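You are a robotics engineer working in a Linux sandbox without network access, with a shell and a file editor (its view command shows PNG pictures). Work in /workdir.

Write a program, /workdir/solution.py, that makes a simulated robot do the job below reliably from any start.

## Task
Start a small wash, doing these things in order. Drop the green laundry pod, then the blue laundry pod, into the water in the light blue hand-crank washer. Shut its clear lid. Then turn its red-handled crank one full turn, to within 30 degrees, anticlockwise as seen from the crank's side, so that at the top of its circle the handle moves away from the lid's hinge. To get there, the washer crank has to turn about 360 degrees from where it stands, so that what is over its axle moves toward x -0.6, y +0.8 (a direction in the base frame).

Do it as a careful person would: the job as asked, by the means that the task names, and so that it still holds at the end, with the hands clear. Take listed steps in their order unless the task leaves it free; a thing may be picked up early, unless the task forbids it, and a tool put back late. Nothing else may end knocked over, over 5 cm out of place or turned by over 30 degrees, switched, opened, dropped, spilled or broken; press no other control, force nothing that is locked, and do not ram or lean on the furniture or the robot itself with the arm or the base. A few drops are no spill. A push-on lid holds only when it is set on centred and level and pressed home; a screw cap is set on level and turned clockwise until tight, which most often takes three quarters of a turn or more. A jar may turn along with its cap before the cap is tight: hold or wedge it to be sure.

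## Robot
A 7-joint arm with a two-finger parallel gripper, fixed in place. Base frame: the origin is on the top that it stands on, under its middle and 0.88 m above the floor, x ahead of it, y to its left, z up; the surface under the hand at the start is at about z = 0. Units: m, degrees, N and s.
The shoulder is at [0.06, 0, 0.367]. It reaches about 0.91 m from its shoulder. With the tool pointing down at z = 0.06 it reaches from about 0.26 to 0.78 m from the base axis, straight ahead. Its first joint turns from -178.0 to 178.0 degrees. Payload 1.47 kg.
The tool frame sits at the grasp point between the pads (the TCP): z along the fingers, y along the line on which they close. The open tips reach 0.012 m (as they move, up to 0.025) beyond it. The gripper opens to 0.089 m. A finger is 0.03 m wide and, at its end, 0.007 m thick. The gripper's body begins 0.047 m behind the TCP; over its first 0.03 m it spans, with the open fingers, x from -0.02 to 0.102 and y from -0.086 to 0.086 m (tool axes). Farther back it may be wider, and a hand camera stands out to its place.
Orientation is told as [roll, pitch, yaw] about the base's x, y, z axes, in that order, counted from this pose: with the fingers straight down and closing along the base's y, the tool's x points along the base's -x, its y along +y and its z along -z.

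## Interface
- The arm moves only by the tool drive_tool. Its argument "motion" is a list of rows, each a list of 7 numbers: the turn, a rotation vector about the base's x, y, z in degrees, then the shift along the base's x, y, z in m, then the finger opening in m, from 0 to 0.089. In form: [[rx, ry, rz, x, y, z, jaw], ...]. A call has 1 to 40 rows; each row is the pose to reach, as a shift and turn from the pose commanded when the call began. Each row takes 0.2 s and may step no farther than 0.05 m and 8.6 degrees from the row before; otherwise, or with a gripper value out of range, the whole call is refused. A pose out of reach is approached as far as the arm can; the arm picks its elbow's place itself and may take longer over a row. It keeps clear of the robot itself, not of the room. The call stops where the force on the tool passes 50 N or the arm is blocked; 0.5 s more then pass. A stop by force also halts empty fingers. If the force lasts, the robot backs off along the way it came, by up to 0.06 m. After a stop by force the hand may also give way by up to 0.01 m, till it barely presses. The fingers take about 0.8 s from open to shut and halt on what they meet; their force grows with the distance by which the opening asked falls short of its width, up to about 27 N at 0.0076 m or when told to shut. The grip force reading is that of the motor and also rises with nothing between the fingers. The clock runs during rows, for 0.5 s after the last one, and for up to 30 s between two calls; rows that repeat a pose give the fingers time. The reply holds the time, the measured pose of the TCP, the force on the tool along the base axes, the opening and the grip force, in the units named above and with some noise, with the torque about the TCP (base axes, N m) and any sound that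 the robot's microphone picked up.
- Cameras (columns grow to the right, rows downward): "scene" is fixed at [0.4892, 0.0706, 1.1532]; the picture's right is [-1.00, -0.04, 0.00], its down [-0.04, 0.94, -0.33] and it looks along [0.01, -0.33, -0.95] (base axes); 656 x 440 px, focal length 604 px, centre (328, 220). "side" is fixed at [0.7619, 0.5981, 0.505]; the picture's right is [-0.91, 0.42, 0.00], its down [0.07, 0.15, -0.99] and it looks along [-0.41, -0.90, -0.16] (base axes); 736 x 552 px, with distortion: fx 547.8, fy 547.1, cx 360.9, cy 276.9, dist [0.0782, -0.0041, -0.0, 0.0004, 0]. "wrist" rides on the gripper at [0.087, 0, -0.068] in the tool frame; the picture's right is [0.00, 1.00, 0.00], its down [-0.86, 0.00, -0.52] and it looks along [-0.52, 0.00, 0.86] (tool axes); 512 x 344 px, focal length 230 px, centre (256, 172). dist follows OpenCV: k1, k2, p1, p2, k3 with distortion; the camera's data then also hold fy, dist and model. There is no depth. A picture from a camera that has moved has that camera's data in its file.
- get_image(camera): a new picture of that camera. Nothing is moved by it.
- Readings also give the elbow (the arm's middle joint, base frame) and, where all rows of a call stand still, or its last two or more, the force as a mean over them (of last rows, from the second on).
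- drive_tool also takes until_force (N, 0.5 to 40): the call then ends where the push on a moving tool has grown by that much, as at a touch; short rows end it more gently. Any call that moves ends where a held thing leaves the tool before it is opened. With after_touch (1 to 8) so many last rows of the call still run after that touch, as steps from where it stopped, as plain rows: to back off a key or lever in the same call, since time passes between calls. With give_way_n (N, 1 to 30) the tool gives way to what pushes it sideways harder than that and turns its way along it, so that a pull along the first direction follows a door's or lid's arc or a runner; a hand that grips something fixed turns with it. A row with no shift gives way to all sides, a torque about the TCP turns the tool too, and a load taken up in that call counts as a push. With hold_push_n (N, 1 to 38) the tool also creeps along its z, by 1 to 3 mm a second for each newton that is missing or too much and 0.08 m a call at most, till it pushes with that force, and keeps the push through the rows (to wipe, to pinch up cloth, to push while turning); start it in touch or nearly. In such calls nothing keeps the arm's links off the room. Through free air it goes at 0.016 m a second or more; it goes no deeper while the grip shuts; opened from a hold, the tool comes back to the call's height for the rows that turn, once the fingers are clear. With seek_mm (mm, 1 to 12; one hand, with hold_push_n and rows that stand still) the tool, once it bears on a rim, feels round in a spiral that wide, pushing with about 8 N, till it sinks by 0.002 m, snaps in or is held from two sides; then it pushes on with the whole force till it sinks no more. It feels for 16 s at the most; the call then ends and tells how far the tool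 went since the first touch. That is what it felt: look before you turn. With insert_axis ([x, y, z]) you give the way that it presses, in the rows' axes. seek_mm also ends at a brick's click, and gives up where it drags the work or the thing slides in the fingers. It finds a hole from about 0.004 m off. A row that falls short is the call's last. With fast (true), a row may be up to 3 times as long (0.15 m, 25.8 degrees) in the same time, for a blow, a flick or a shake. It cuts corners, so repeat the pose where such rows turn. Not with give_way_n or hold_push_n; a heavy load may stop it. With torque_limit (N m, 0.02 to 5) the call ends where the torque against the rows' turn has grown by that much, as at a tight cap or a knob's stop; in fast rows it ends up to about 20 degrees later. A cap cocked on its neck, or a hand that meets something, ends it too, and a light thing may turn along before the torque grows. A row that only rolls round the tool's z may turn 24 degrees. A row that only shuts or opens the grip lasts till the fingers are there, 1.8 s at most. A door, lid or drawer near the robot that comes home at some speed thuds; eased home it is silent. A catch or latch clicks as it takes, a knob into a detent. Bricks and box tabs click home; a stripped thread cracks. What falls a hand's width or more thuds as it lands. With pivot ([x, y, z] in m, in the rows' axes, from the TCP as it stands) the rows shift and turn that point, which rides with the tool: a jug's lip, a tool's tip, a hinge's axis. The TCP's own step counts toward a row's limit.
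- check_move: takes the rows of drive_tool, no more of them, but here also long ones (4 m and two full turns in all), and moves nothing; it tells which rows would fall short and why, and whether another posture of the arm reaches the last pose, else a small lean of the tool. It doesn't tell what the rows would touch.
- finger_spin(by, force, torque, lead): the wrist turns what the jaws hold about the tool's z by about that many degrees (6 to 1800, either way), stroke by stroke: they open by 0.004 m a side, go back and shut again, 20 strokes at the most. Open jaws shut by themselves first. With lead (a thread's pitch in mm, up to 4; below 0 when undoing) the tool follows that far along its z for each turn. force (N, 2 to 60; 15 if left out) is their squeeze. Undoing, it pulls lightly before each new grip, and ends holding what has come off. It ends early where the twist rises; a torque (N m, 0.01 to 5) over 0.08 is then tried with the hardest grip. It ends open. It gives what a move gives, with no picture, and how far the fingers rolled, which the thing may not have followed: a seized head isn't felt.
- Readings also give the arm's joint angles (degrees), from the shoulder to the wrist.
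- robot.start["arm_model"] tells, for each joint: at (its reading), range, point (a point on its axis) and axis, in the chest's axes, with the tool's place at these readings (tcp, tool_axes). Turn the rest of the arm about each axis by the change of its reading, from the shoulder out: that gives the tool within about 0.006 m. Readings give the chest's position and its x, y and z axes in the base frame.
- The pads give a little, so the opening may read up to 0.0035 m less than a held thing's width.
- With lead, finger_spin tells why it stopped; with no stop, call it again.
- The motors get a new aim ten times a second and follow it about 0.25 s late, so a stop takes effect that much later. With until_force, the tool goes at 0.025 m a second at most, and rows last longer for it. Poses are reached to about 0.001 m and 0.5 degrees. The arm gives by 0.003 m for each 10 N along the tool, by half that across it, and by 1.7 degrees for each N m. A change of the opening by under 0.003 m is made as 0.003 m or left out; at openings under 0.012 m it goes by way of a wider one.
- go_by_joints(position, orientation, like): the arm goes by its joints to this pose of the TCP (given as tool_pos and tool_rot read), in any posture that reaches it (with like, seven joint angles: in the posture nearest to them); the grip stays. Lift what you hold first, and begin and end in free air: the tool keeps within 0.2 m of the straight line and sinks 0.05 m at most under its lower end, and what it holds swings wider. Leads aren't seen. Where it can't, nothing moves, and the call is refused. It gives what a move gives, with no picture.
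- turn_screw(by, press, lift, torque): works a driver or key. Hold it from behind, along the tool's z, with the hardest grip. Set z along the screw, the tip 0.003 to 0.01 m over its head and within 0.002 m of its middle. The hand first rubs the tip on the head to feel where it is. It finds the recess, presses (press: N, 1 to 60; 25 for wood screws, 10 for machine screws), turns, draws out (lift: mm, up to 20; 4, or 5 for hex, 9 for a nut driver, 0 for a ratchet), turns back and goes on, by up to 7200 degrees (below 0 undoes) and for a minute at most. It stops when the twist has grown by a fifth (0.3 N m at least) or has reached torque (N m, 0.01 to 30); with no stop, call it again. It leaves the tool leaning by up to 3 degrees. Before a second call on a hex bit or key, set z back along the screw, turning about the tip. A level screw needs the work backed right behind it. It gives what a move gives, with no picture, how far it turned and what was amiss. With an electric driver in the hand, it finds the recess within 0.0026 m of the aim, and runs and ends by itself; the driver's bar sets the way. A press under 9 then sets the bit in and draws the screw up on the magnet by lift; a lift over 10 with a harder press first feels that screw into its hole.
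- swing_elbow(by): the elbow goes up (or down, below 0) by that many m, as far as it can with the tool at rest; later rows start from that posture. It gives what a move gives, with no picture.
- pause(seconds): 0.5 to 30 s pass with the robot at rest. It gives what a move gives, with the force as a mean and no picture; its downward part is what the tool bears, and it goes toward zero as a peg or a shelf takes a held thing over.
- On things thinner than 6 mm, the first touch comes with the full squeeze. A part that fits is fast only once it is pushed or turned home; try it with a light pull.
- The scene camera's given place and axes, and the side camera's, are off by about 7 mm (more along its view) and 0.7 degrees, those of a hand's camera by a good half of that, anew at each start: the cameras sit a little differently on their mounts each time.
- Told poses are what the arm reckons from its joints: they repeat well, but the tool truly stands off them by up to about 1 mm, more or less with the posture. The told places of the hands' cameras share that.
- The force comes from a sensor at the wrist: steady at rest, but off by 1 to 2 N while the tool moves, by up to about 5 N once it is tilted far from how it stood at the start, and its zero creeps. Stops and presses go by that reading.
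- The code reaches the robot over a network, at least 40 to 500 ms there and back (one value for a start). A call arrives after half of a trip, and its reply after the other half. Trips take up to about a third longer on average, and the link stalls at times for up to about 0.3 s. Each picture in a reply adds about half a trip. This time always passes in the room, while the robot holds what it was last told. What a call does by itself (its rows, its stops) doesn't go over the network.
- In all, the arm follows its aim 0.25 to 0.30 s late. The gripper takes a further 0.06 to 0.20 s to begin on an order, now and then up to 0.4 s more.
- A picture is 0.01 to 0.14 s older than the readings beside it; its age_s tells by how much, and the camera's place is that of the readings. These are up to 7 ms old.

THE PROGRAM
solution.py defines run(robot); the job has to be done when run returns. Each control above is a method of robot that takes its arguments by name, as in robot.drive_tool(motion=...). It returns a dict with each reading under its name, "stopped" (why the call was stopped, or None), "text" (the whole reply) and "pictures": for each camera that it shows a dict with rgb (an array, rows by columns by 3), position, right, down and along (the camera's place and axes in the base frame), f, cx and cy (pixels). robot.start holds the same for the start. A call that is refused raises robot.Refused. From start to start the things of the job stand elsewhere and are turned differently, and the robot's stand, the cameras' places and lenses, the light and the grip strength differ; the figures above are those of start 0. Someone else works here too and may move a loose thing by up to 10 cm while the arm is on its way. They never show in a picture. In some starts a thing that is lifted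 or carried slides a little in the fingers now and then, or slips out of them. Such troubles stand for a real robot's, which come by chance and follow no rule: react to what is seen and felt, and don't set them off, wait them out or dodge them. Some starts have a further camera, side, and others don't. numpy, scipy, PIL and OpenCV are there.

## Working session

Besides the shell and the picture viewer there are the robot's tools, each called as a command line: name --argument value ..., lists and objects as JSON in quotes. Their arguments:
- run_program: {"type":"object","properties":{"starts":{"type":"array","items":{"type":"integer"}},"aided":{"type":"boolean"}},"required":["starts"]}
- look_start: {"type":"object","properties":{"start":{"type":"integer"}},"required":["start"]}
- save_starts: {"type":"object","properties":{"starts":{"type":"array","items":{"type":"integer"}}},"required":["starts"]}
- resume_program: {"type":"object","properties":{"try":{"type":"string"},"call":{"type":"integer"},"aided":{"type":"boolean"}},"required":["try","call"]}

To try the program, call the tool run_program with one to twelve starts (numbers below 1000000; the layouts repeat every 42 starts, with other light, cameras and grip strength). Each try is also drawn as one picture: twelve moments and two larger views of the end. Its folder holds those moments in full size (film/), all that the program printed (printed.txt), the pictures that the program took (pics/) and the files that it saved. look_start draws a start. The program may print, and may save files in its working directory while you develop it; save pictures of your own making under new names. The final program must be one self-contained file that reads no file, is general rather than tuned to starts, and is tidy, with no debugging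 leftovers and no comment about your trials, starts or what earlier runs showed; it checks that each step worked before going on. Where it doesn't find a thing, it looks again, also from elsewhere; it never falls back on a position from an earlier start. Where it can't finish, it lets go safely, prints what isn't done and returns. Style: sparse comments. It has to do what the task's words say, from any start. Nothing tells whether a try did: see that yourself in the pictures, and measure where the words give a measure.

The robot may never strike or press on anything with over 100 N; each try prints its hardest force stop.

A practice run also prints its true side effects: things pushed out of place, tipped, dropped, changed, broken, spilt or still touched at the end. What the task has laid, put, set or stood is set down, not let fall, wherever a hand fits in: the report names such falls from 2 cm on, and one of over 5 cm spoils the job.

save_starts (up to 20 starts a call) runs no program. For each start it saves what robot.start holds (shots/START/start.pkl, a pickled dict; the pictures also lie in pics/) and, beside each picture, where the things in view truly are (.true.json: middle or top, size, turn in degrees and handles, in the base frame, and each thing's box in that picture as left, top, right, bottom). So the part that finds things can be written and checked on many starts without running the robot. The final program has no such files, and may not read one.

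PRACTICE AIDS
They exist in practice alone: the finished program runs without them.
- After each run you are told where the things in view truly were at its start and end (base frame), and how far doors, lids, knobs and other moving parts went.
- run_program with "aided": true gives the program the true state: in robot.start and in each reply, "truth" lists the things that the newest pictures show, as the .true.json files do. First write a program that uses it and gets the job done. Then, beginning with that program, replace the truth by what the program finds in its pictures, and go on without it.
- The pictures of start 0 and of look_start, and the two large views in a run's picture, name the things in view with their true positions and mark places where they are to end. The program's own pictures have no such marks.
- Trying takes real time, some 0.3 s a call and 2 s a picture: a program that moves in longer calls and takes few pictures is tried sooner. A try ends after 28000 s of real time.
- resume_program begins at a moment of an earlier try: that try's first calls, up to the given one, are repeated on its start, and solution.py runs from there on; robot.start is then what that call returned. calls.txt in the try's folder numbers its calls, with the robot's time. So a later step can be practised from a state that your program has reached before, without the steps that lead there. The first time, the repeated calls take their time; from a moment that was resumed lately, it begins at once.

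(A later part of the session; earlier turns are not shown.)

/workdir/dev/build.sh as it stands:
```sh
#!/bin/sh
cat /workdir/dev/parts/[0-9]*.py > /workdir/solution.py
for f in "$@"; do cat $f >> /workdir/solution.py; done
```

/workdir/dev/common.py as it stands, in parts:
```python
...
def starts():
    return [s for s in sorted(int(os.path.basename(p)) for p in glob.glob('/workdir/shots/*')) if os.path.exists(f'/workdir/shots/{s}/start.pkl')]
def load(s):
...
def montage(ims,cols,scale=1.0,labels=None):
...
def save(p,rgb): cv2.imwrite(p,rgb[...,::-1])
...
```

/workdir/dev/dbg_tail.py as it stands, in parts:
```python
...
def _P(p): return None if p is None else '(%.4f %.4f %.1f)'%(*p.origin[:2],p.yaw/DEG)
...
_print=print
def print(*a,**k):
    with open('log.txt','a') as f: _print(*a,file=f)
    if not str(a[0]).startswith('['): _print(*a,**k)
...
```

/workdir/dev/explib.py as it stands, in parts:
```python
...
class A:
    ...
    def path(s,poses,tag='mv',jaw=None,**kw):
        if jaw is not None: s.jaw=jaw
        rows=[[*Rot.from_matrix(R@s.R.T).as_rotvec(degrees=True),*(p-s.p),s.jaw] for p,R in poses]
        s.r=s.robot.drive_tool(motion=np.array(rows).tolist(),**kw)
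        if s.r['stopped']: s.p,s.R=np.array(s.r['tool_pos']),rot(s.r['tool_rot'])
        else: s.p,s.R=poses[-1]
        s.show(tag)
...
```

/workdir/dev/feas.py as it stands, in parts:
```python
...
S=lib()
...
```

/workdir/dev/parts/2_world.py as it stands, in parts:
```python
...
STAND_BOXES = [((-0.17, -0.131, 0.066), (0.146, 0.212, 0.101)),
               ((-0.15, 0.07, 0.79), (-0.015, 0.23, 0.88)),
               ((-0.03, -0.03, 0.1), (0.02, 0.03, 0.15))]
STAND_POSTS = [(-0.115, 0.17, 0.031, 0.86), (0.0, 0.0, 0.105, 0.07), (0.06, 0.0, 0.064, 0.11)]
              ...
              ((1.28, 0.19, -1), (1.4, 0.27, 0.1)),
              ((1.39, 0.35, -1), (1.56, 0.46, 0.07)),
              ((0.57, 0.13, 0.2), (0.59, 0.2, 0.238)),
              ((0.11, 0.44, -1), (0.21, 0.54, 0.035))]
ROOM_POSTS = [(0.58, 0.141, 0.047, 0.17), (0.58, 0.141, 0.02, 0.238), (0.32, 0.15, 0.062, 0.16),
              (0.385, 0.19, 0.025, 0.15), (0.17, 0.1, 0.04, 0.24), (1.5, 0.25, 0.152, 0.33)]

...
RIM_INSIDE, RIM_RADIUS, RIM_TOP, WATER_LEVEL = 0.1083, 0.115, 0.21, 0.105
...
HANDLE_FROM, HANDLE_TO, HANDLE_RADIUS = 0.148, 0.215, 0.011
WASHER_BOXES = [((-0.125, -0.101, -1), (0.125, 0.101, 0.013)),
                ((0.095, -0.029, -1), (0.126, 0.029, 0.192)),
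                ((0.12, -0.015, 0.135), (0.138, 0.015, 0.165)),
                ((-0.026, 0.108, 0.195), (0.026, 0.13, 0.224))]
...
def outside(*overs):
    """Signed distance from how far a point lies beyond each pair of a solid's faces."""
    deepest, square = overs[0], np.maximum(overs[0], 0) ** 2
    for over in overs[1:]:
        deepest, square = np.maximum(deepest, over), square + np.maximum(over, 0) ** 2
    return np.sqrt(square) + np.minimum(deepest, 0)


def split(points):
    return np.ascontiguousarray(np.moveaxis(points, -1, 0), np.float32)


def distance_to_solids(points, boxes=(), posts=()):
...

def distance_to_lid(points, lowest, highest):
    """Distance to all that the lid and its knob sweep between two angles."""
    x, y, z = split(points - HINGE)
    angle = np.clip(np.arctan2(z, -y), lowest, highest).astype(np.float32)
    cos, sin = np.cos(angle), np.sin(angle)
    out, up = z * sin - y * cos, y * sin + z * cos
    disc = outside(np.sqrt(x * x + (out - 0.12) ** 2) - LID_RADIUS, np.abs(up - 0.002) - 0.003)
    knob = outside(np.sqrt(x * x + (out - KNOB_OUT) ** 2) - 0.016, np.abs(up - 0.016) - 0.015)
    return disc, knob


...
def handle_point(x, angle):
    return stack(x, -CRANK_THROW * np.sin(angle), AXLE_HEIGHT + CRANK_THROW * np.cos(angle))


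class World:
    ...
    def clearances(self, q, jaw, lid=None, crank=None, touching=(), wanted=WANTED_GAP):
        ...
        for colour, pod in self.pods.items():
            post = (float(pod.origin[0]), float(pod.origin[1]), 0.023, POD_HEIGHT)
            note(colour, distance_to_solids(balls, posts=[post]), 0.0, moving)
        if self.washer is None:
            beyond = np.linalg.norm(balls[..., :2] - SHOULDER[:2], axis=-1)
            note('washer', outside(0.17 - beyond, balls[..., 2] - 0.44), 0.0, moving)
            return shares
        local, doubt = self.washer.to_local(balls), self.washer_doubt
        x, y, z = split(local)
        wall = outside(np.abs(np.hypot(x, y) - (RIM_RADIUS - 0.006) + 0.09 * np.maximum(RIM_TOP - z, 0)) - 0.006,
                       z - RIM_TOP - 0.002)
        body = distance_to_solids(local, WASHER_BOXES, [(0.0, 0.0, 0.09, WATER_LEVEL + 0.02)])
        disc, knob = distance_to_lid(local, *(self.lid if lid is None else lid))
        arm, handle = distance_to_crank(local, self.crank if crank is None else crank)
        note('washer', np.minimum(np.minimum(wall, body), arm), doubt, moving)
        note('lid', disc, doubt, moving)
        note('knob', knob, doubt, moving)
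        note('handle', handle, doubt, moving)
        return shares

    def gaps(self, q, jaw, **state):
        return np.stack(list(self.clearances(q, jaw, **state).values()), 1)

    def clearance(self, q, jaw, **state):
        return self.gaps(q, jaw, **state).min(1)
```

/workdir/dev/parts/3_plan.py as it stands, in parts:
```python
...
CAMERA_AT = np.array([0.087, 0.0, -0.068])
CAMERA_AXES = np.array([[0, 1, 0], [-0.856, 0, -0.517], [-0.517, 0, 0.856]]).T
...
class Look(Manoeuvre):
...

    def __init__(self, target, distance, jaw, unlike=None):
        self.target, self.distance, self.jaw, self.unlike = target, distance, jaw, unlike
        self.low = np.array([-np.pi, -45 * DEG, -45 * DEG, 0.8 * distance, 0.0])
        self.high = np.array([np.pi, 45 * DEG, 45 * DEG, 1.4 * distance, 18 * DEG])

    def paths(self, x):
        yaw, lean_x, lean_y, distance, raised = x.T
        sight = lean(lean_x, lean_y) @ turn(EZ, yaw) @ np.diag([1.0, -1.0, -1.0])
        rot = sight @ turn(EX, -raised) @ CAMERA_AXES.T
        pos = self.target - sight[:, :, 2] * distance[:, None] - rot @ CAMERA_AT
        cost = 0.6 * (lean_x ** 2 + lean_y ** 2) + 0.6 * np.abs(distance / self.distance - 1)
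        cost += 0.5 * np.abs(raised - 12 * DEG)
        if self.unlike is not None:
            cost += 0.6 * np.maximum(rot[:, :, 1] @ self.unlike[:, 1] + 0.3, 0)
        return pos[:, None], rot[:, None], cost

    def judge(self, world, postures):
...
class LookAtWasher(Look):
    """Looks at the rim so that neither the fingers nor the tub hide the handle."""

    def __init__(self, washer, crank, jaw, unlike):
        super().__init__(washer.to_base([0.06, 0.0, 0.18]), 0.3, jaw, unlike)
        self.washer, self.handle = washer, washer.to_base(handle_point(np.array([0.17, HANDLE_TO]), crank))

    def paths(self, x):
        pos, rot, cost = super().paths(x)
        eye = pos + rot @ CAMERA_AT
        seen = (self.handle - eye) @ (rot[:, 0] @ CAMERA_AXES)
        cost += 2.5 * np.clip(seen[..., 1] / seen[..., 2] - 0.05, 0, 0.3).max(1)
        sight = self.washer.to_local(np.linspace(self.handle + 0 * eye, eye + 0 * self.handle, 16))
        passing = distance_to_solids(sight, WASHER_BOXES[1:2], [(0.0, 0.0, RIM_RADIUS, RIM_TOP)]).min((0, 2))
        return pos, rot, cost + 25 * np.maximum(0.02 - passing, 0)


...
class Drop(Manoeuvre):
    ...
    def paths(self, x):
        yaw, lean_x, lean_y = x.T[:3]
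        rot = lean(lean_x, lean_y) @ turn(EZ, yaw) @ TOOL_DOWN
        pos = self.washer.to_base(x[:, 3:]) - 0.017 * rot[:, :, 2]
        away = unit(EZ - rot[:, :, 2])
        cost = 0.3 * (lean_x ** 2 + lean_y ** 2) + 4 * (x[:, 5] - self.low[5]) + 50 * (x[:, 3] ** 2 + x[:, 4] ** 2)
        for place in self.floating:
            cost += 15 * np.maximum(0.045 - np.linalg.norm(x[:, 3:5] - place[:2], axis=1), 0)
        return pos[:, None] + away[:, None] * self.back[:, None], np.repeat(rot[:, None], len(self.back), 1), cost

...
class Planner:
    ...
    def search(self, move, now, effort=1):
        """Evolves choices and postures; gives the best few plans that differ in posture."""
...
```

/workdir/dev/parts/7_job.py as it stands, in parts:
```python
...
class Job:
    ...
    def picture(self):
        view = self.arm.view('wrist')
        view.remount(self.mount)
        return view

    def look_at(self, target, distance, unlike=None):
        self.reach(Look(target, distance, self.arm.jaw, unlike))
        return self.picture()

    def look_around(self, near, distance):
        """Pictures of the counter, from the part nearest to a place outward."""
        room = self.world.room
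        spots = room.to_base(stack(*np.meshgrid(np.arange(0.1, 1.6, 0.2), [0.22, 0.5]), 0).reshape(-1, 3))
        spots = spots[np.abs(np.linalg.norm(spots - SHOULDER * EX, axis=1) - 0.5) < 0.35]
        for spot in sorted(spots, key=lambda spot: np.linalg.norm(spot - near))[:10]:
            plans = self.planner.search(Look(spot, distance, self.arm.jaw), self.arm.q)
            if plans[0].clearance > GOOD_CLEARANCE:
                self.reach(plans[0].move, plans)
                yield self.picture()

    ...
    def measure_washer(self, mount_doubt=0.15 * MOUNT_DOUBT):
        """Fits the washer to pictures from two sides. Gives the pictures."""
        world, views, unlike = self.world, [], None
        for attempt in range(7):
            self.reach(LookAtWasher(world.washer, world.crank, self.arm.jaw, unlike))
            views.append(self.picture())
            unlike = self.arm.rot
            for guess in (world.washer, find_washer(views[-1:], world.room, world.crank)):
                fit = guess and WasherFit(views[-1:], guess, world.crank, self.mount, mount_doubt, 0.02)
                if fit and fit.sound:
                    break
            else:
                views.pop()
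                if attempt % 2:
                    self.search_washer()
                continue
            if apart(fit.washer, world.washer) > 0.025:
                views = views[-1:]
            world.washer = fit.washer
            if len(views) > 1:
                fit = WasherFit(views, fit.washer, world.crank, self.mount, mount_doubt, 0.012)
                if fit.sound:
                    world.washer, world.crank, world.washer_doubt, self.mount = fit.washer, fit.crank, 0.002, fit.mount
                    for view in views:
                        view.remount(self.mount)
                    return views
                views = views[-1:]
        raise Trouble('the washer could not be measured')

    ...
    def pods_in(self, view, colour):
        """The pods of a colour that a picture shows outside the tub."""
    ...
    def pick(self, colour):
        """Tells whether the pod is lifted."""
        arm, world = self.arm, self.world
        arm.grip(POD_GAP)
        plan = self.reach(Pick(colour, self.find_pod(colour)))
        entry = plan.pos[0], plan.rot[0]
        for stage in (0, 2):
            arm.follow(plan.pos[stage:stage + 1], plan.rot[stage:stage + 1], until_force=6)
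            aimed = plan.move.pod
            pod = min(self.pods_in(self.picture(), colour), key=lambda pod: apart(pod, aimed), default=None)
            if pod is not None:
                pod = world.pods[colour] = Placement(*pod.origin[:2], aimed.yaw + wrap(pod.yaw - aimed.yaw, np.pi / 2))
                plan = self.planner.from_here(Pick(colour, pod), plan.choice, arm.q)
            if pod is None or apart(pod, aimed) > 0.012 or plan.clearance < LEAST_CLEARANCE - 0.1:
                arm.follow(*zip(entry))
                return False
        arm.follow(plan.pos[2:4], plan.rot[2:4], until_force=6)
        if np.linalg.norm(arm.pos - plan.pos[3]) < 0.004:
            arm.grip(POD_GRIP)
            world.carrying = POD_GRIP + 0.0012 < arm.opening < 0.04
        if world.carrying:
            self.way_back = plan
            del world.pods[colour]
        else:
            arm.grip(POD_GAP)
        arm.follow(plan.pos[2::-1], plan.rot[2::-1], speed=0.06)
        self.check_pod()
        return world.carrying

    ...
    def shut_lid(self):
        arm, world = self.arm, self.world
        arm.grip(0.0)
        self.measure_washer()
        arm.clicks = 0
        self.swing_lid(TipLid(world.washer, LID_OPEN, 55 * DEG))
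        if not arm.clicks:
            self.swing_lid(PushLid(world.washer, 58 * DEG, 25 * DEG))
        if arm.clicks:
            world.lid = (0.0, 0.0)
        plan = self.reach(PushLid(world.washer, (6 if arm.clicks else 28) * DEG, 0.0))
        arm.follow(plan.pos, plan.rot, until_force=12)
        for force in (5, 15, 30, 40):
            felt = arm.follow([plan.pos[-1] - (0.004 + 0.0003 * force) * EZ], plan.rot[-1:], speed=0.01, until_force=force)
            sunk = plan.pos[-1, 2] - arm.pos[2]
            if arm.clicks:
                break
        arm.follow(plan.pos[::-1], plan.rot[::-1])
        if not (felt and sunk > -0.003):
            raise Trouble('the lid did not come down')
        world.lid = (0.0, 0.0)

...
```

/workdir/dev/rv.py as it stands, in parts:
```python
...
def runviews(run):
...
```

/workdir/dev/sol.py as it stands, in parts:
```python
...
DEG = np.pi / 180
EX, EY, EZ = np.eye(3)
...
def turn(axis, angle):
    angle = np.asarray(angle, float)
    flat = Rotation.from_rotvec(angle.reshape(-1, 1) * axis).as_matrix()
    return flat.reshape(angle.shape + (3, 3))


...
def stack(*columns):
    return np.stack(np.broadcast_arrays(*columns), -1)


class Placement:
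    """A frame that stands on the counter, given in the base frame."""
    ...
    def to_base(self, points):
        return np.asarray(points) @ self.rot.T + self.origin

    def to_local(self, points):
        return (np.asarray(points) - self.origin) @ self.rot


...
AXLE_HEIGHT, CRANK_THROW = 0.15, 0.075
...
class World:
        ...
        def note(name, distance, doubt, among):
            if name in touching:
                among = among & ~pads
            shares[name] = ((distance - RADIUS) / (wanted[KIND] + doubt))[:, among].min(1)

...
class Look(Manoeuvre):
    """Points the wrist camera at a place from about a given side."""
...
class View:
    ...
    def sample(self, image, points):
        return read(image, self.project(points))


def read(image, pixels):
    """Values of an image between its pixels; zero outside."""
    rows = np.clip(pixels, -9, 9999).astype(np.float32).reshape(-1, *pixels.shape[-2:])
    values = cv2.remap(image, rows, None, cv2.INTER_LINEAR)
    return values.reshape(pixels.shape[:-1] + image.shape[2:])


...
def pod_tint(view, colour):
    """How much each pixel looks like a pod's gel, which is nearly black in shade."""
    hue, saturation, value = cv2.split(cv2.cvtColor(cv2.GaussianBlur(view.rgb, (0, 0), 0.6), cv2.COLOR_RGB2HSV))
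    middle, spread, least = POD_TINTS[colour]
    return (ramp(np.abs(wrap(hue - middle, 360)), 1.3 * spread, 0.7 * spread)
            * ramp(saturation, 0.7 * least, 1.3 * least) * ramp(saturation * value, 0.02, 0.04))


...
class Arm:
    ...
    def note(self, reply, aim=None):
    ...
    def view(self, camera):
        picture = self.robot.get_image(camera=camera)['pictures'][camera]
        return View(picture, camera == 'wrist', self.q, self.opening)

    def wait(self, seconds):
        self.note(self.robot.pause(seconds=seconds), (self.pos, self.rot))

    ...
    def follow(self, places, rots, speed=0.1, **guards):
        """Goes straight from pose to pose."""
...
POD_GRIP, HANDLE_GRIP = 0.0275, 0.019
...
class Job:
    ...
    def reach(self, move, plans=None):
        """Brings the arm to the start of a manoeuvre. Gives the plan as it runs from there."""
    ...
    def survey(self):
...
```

```bash
cd /workdir/dev; python - <<'E'
from common import *
import collections
c=collections.Counter()
for s in starts():
    d,T=load(s)
    for o in T['others']: c[o['name']]+=1
print(c)
E
python - <<'E'
import sys;sys.path.insert(0,'/workdir/dev')
from common import *
R='/workdir/runs/032_start187'
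fs=[f'{R}/pics/{n:03d}_wrist.png' for n in (62,89,112,121)]
fs+=sorted(glob.glob(R+'/pics/*wrist.png'))[-2:]
save('/tmp/m.png',montage([cv2.imread(f)[...,::-1].copy() for f in fs],3,1.0,[os.path.basename(f)[:3] for f in fs]))
E
```

```text
Counter({'floor cleaner bottle': 74, 'dryer sheet box': 33, 'drain cleaner bottle': 26, 'colour sheet box': 26, 'floor cleaner bottle cap': 11, 'detergent dispenser pump': 10, 'drain cleaner bottle cap': 7, 'toilet cleaner bottle': 6, 'bulb box': 4, 'salt block': 3, 'toilet cleaner bottle cap': 2})
```

View /tmp/m.png

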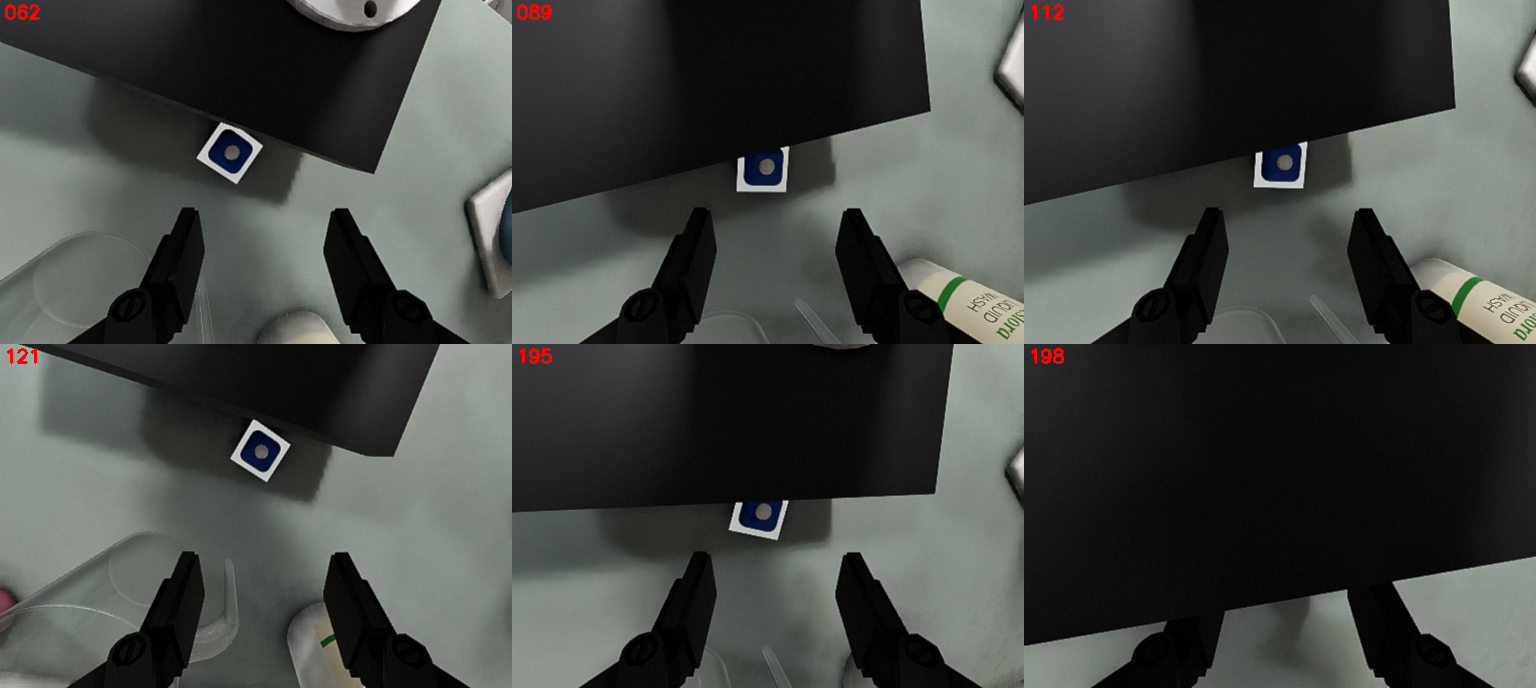

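```bash
cd /workdir/dev; cat > e9.py <<'E'

def run(robot):
    job=Job(robot);job.survey();w=job.world;seen={}
    for spot,dist in (((.3,.2,.05),.38),((1.3,.3,.05),.55)):
        try:
            job.reach(Look(w.room.to_base(spot),dist,job.arm.jaw))
        except Trouble: continue
        for t in robot.get_image(camera='wrist')['truth']:
            if 0<t['centre'][2]<.4 and 'size' in t and 'pod' not in t['name'] and 'washer' not in t['name']: seen[t['name']]=t
    _print('room',_P(w.room))
    for n,t in seen.items(): _print(n,t['centre'],t['yaw'],t['size'],t.get('handles',''))
E
./build.sh dbg_tail.py e9.py
```

```text
(no output)
```

run_program --starts '[19,23,0]' --aided true

```text
start 19: the program ran to its end; ended at 64 s after 30 calls; force stops 0; side effects: none; picture: runs/033_start19/film.png
truly, at the start (base frame, m): laundry pod middle [0.184, 0.01, 0.009], turned -151.0 degrees; hand-crank washer middle [0.55, -0.076, 0.109], turned 48.0 degrees; laundry pod middle [0.057, -0.149, 0.009], turned 73.0 degrees; hand-crank washer lid middle [0.488, -0.024, 0.333], turned to 74.7 degrees (shut 0.0, open 100.0); washer crank middle [0.663, 0.038, 0.201], turned to -0.0 degrees (shut 0.0, open 360.0); floor cleaner bottle middle [0.09, -0.309, 0.709], turned 172.0 degrees
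truly, at the end (base frame, m): laundry pod middle [0.184, 0.01, 0.009], turned -151.0 degrees; hand-crank washer middle [0.55, -0.076, 0.109], turned 48.0 degrees; laundry pod middle [0.057, -0.149, 0.009], turned 73.0 degrees; hand-crank washer lid middle [0.488, -0.024, 0.333], turned to 74.7 degrees (shut 0.0, open 100.0); washer crank middle [0.663, 0.038, 0.201], turned to -0.0 degrees (shut 0.0, open 360.0); dryer sheet box middle [0.722, -0.305, 0.635], turned -179.0 degrees; salt block middle [0.864, -0.313, 0.62], turned -177.0 degrees; colour sheet box middle [0.722, -0.37, 0.635], turned -178.0 degrees; dryer sheet box middle [0.859, -0.389, 0.635], turned -176.0 degrees; colour sheet box middle [0.722, -0.436, 0.635], turned 178.0 degrees; spin dryer lid middle [1.11, -0.239, 0.281], turned to -0.0 degrees (shut 0.0, open 100.0)
truly, parts that move: hand-crank washer lid turns from 0 (shut) to 100 (open) degrees: 74.7 at the start, 74.7 to 74.7 on the way, 74.7 at the end; washer crank turns from 0 (shut) to 360 (open) degrees: -0 at the start, -0 to -0 on the way, -0 at the end; detergent dispenser pump slides from 0 (shut) to 14 (open) mm: -0 at the start, -0 to -0 on the way, -0 at the end; right laundry drawer slides from 0 (shut) to 420 (open) mm: 0 at the start, 0 to 0 on the way, 0 at the end; spin dryer lid turns from 0 (shut) to 100 (open) degrees: -0 at the start, -0 to -0 on the way, -0 at the end
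room (-0.3716 -0.5093 0.5)
delicates wash bottle cap [-0.21, -0.399, 0.212] 180.0 [0.034, 0.034, 0.02] 
delicates wash bottle [-0.21, -0.399, 0.109] 180.0 [0.084, 0.06, 0.218] 
laundry jug [-0.01, -0.299, 0.073] 20.0 [0.173, 0.12, 0.145] [[0.066, -0.272, 0.08]]

start 23: the program ran to its end; ended at 61 s after 33 calls; force stops 0; side effects: none; picture: runs/033_start23/film.png
truly, at the start (base frame, m): laundry pod middle [0.208, -0.022, 0.009], turned -10.0 degrees; hand-crank washer middle [0.709, -0.019, 0.109], turned 77.0 degrees; laundry pod middle [0.498, 0.044, 0.009], turned -43.0 degrees; hand-crank washer lid middle [0.63, -0.003, 0.333], turned to 74.7 degrees (shut 0.0, open 100.0); washer crank middle [0.754, 0.136, 0.201], turned to -0.0 degrees (shut 0.0, open 360.0)
truly, at the end (base frame, m): laundry pod middle [0.208, -0.022, 0.009], turned -10.0 degrees; hand-crank washer middle [0.709, -0.019, 0.109], turned 77.0 degrees; laundry pod middle [0.498, 0.044, 0.009], turned -43.0 degrees; hand-crank washer lid middle [0.63, -0.003, 0.333], turned to 74.7 degrees (shut 0.0, open 100.0); washer crank middle [0.754, 0.136, 0.201], turned to -0.0 degrees (shut 0.0, open 360.0); salt block middle [0.864, -0.313, 0.62], turned -177.0 degrees; dryer sheet box middle [0.722, -0.305, 0.635], turned -179.0 degrees; colour sheet box middle [0.722, -0.37, 0.635], turned -178.0 degrees; dryer sheet box middle [0.859, -0.389, 0.635], turned -176.0 degrees; washing soda box middle [1.002, -0.298, 0.655], turned 177.0 degrees; salt block middle [0.993, -0.364, 0.62], turned 180.0 degrees; colour sheet box middle [0.722, -0.436, 0.635], turned 178.0 degrees; spin dryer lid middle [1.11, -0.239, 0.281], turned to -0.0 degrees (shut 0.0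, open 100.0); descaler box middle [1.11, -0.309, 0.655], turned 174.0 degrees
truly, parts that move: hand-crank washer lid turns from 0 (shut) to 100 (open) degrees: 74.7 at the start, 74.7 to 74.7 on the way, 74.7 at the end; washer crank turns from 0 (shut) to 360 (open) degrees: -0 at the start, -0 to -0 on the way, -0 at the end; detergent dispenser pump slides from 0 (shut) to 14 (open) mm: -0 at the start, -0 to -0 on the way, -0 at the end; right laundry drawer slides from 0 (shut) to 420 (open) mm: 0 at the start, 0 to 0 on the way, 0 at the end; spin dryer lid turns from 0 (shut) to 100 (open) degrees: -0 at the start, -0 to -0 on the way, -0 at the end
room (-0.3698 -0.4996 0.2)
delicates wash bottle cap [-0.21, -0.399, 0.212] 180.0 [0.034, 0.034, 0.02] 
laundry jug [-0.01, -0.299, 0.073] 20.0 [0.173, 0.12, 0.145] [[0.066, -0.272, 0.08]]
delicates wash bottle [-0.21, -0.399, 0.109] 180.0 [0.084, 0.06, 0.218]

start 0: the program ran to its end; ended at 59 s after 31 calls; force stops 0; side effects: none; picture: runs/033_start0/film.png
truly, at the start (base frame, m): laundry pod middle [0.336, -0.144, 0.009], turned 90.0 degrees; hand-crank washer middle [0.557, -0.168, 0.109], turned -144.0 degrees; laundry pod middle [0.231, -0.2, 0.009], turned 54.0 degrees; hand-crank washer lid middle [0.606, -0.231, 0.333], turned to 74.7 degrees (shut 0.0, open 100.0); washer crank middle [0.422, -0.256, 0.201], turned to -0.0 degrees (shut 0.0, open 360.0); floor cleaner bottle middle [0.09, -0.309, 0.709], turned 172.0 degrees
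truly, at the end (base frame, m): laundry pod middle [0.336, -0.144, 0.009], turned 90.0 degrees; hand-crank washer middle [0.557, -0.168, 0.109], turned -144.0 degrees; laundry pod middle [0.231, -0.2, 0.009], turned 54.0 degrees; hand-crank washer lid middle [0.606, -0.231, 0.333], turned to 74.7 degrees (shut 0.0, open 100.0); washer crank middle [0.422, -0.256, 0.201], turned to -0.0 degrees (shut 0.0, open 360.0); dryer sheet box middle [0.722, -0.305, 0.635], turned -179.0 degrees; salt block middle [0.864, -0.313, 0.62], turned -177.0 degrees; colour sheet box middle [0.722, -0.37, 0.635], turned -178.0 degrees; dryer sheet box middle [0.859, -0.389, 0.635], turned -176.0 degrees; spin dryer lid middle [1.11, -0.239, 0.281], turned to -0.0 degrees (shut 0.0, open 100.0)
truly, parts that move: hand-crank washer lid turns from 0 (shut) to 100 (open) degrees: 74.7 at the start, 74.7 to 74.7 on the way, 74.7 at the end; washer crank turns from 0 (shut) to 360 (open) degrees: -0 at the start, -0 to -0 on the way, -0 at the end; detergent dispenser pump slides from 0 (shut) to 14 (open) mm: -0 at the start, -0 to -0 on the way, -0 at the end; right laundry drawer slides from 0 (shut) to 420 (open) mm: 0 at the start, 0 to 0 on the way, 0 at the end; spin dryer lid turns from 0 (shut) to 100 (open) degrees: -0 at the start, -0 to -0 on the way, -0 at the end
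room (-0.3733 -0.5109 0.8)
delicates wash bottle cap [-0.21, -0.399, 0.212] 180.0 [0.034, 0.034, 0.02] 
laundry jug [-0.01, -0.299, 0.073] 20.0 [0.173, 0.12, 0.145] [[0.066, -0.272, 0.08]]
delicates wash bottle [-0.21, -0.399, 0.109] -180.0 [0.084, 0.06, 0.218]
```

```bash
cd /workdir/dev
cat > e10.py <<'E'
_print=print
def run(robot):
    class A(Arm):
        def __init__(s,robot):
            s.robot=robot;s.jaw=HANDLE_GRIP;s.clicks=0;s.note(robot.start)
    a=A(robot)
    W=Placement(0.6389,0.0168,266.3*DEG)
    ax=W.rot[:,0];c=W.to_base(AXLE_HEIGHT*EZ)
    def state():
        robot.get_image(camera='scene');a.wait(0.5)
        return [(t['centre'],t.get('now',t.get('yaw'))) for t in a.reply['truth'] if t['name'] in('hand-crank washer','washer crank')]
    done=0
    for pull in PULLS:
        d=(pull-done)*ax;done=pull;c=c+d
        a.follow([a.pos+d],[a.rot],speed=0.03);_print(pull,a.reply['wrist_force'],state())
        p0,r0=a.pos,a.rot;t0=a.reply['t'];op=a.opening
        for i in range(25):
            R=turn(ax,np.array([15,30,15,0]*2)*DEG)
            st=a.follow([c+r@(p0-c) for r in R],[r@r0 for r in R],until_force=20)
            if st or abs(a.opening-op)>.003: break
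        _print('loaded for',a.reply['t']-t0,st and st[:40],op,a.opening,state())
        if i<24: break
PULLS=[0.03,0.02,0.012,0.006,0.0]
E
./build.sh e10.py
```

```text
(no output)
```

resume_program --try "019_start178" --call 91 --aided true

```text
start 178: the program ran to its end; ended at 224 s after 12 calls; force stops 0; side effects: crank washer was pushed out of place; crank washer crank is still touched; picture: runs/034_start178/film.png
truly, at the start (base frame, m): laundry pod middle [0.362, -0.062, 0.009], turned 49.0 degrees; hand-crank washer middle [0.647, 0.014, 0.109], turned -94.0 degrees; laundry pod middle [0.239, -0.071, 0.009], turned -40.0 degrees; hand-crank washer lid middle [0.728, 0.011, 0.333], turned to 74.7 degrees (shut 0.0, open 100.0); washer crank middle [0.627, -0.146, 0.201], turned to -0.0 degrees (shut 0.0, open 360.0)
truly, at the end (base frame, m): hand-crank washer middle [0.479, -0.038, 0.109], turned -52.0 degrees; hand-crank washer lid middle [0.469, -0.042, 0.218], turned to -0.0 degrees (shut 0.0, open 100.0); washer crank middle [0.57, -0.171, 0.201], turned to 2.0 degrees (shut 0.0, open 360.0); top centre laundry drawer middle [0.522, -0.106, -0.15], slid to 0.0 (shut 0.0, open 0.42); detergent dispenser pump middle [0.21, -0.342, 0.22], slid to -0.0 (shut 0.0, open 0.014); detergent dispenser middle [0.21, -0.359, 0.097], turned -180.0 degrees; dryer sheet box middle [0.722, -0.305, 0.635], turned -179.0 degrees
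truly, parts that move: hand-crank washer lid turns from 0 (shut) to 100 (open) degrees: 74.7 at the start, -0 to 74.7 on the way, -0 at the end; washer crank turns from 0 (shut) to 360 (open) degrees: -0 at the start, -0.4 to 3.6 on the way, 2 at the end; top centre laundry drawer slides from 0 (shut) to 420 (open) mm: 0 at the start, 0 to 0 on the way, 0 at the end; detergent dispenser pump slides from 0 (shut) to 14 (open) mm: -0 at the start, -0 to -0 on the way, -0 at the end
0.03 [0.6, 10.8, 2.2] [([0.645, -0.006, 0.109], -93.0), ([0.627, -0.166, 0.201], -0.4)]
loaded for 48.69999999999999 stopped in row 14: the force on the tool 0.0236 0.0272 [([0.479, -0.038, 0.109], -52.0), ([0.57, -0.171, 0.201], 2.0)]
```

```bash
cd /workdir/dev; python - <<'E'
def sub(p,*pairs):
    s=open(p).read()
    for a,b in pairs:
        assert s.count(a)==1,(p,a,s.count(a));s=s.replace(a,b)
    open(p,'w').write(s)
sub('parts/2_world.py',
("((1.39, 0.35, -1), (1.56, 0.46, 0.07)),","((1.39, 0.35, -1), (1.56, 0.46, 0.08)),"),
("""ROOM_POSTS = [(0.58, 0.141, 0.047, 0.17), (0.58, 0.141, 0.02, 0.238), (0.32, 0.15, 0.062, 0.16),
              (0.385, 0.19, 0.025, 0.15), (0.17, 0.1, 0.04, 0.24), (1.5, 0.25, 0.152, 0.33)]""",
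"""ROOM_POSTS = [(0.58, 0.141, 0.051, 0.17), (0.58, 0.141, 0.02, 0.238), (0.336, 0.192, 0.064, 0.147),
              (0.41, 0.219, 0.016, 0.14), (0.43, 0.226, 0.014, 0.14), (0.16, 0.1, 0.043, 0.225),
              (1.5, 0.25, 0.152, 0.33)]"""),
('''def distance_to_lid(points''','''def distance_to_tub(points):
    x, y, z = split(points)
    wall = outside(np.abs(np.hypot(x, y) - (RIM_RADIUS - 0.006) + 0.09 * np.maximum(RIM_TOP - z, 0)) - 0.006,
                   z - RIM_TOP - 0.002)
    return np.minimum(wall, distance_to_solids(points, WASHER_BOXES, [(0.0, 0.0, 0.09, WATER_LEVEL + 0.01)]))


def distance_to_lid(points'''),
('''        x, y, z = split(local)
        wall = outside(np.abs(np.hypot(x, y) - (RIM_RADIUS - 0.006) + 0.09 * np.maximum(RIM_TOP - z, 0)) - 0.006,
                       z - RIM_TOP - 0.002)
        body = distance_to_solids(local, WASHER_BOXES, [(0.0, 0.0, 0.09, WATER_LEVEL + 0.02)])
''',''),
("np.minimum(np.minimum(wall, body), arm)","np.minimum(distance_to_tub(local), arm)"),
('''        return self.gaps(q, jaw, **state).min(1)
''','''        return self.gaps(q, jaw, **state).min(1)

    def sight_gap(self, eyes, places):
        """How narrowly the lines from each eye to some places pass the stand, the tub and its lid."""
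        lines = np.linspace(places, eyes[:, None], 24)[4:]
        gap = distance_to_solids(lines, STAND_BOXES, STAND_POSTS)
        if self.washer is not None:
            local = self.washer.to_local(lines)
            gap = np.min([gap, distance_to_tub(local), distance_to_lid(local, *self.lid)[0]], 0)
        return gap.min((0, 2))
'''))
sub('parts/3_plan.py',
('''    def __init__(self, target, distance, jaw, unlike=None):
        self.target, self.distance, self.jaw, self.unlike = target, distance, jaw, unlike
''','''    def __init__(self, world, target, distance, jaw, unlike=None):
        self.world, self.target, self.distance, self.jaw, self.unlike = world, target, distance, jaw, unlike
        self.shown = target[None]
'''),
('''        pos = self.target - sight[:, :, 2] * distance[:, None] - rot @ CAMERA_AT
''','''        eye = self.target - sight[:, :, 2] * distance[:, None]
'''),
('''        cost += 0.5 * np.abs(raised - 12 * DEG)
''','''        cost += 0.5 * np.abs(raised - 12 * DEG) + 30 * np.maximum(0.03 - self.world.sight_gap(eye, self.shown), 0)
'''),
("        return pos[:, None], rot[:, None], cost\n","        return (eye - rot @ CAMERA_AT)[:, None], rot[:, None], cost\n"),
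('''    def __init__(self, washer, crank, jaw, unlike):
        super().__init__(washer.to_base([0.06, 0.0, 0.18]), 0.3, jaw, unlike)
        self.washer, self.handle = washer, washer.to_base(handle_point(np.array([0.17, HANDLE_TO]), crank))
''','''    def __init__(self, world, jaw, unlike):
        super().__init__(world, world.washer.to_base([0.06, 0.0, 0.18]), 0.3, jaw, unlike)
        self.shown = world.washer.to_base(handle_point(np.array([0.17, HANDLE_TO]), world.crank))
'''),
('''        eye = pos + rot @ CAMERA_AT
        seen = (self.handle - eye) @ (rot[:, 0] @ CAMERA_AXES)
        cost += 2.5 * np.clip(seen[..., 1] / seen[..., 2] - 0.05, 0, 0.3).max(1)
        sight = self.washer.to_local(np.linspace(self.handle + 0 * eye, eye + 0 * self.handle, 16))
        passing = distance_to_solids(sight, WASHER_BOXES[1:2], [(0.0, 0.0, RIM_RADIUS, RIM_TOP)]).min((0, 2))
        return pos, rot, cost + 25 * np.maximum(0.02 - passing, 0)
''','''        seen = (self.shown - pos - rot @ CAMERA_AT) @ (rot[:, 0] @ CAMERA_AXES)
        return pos, rot, cost + 2.5 * np.clip(seen[..., 1] / seen[..., 2] - 0.05, 0, 0.3).max(1)
'''),
('''        for place in self.floating:
''','''        cost += 3 * np.maximum(np.abs(rot[:, 2, 1]) - 0.4, 0)
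        for place in self.floating:
'''))
sub('parts/7_job.py',
("self.reach(Look(target,","self.reach(Look(self.world, target,"),
("search(Look(spot,","search(Look(self.world, spot,"),
("LookAtWasher(world.washer, world.crank, self.arm.jaw, unlike)","LookAtWasher(world, self.arm.jaw, unlike)"),
('''            aimed = plan.move.pod
            pod = min(self.pods_in(self.picture(), colour)''','''            aimed, view = plan.move.pod, self.picture()
            if world.sight_gap(view.eye[None], aimed.origin[None] + 0.015 * EZ)[0] < 0.012:
                continue
            pod = min(self.pods_in(view, colour)'''),
('''            felt = arm.follow([plan.pos[-1] - (0.004 + 0.0003 * force) * EZ], plan.rot[-1:], speed=0.01, until_force=force)
''','''            felt = arm.follow([plan.pos[-1] - (0.008 + 0.0003 * force) * EZ], plan.rot[-1:], speed=0.01, until_force=force)
'''),
("        if not (felt and sunk > -0.003):","        if not (felt or arm.clicks) or sunk < -0.003:"))
E
cat > t_tub.py <<'E'
from rv import *
for run in sys.argv[1:]:
    lines=[l for l in open(glob.glob(f'/workdir/runs/*{run}')[-1]+'/log.txt')]
    for n,v,i in runviews(run):
        if not i.get('washer') or not v.on_hand: continue
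        W=S.Placement(*i['washer'])
        grid=S.stack(*np.meshgrid(*[np.arange(-0.09,0.091,0.002)]*2),S.WATER_LEVEL)
        out=[]
        for c in S.POD_TINTS:
            t=v.sample(S.pod_tint(v,c)*v.open,W.to_base(grid));sc=cv2.blur(t,(11,11))*(np.hypot(grid[...,0],grid[...,1])<0.085);out.append('%.2f'%sc.max())
        print(n,*out,end=' | ')
    print()
E
OMP_NUM_THREADS=1 python t_tub.py 032_start191 013_start133 032_start187| cut -c1-700
```

```text
9 0.00 0.00 | 14 0.00 0.00 | 23 0.00 0.00 | 28 0.00 0.00 | 30 0.00 0.00 | 47 0.00 0.00 | 53 0.53 0.00 | 62 0.00 0.02 | 67 0.00 0.00 | 70 0.00 0.00 | 85 0.57 0.00 | 91 0.83 0.00 | 102 0.00 0.33 | 105 0.00 0.34 | 118 0.00 0.00 | 126 0.73 0.00 | 130 0.66 0.74 | 133 0.76 0.79 | 139 0.00 0.34 | 145 0.00 0.00 | 148 0.00 0.00 | 153 0.00 0.00 | 155 0.00 0.00 | 164 0.00 0.00 | 168 0.00 0.00 | 172 0.00 0.00 | 

5 0.00 0.00 | 10 0.00 0.00 | 21 0.00 0.00 | 26 0.00 0.00 | 29 0.00 0.00 | 42 0.00 0.00 | 49 0.70 0.00 | 62 0.00 0.00 | 67 0.00 0.00 | 69 0.00 0.00 | 81 0.00 0.00 | 89 0.00 0.00 | 92 0.00 0.00 | 104 0.00 0.00 | 112 0.00 0.00 | 115 0.00 0.00 | 121 0.00 0.00 | 125 0.00 0.00 | 127 0.00 0.00 | 137 0.00 0.00 | 146 0.00 0.00 | 149 0.00 0.00 | 154 0.00 0.00 | 159 0.00 0.00 | 161 0.00 0.00 | 167 0.00 0.00 | 173 0.00 0.00 | 181 0.00 0.00 | 183 0.00 0.00 | 190 0.00 0.00 | 195 0.00 0.00 | 198 0.00 0.00 | 
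```

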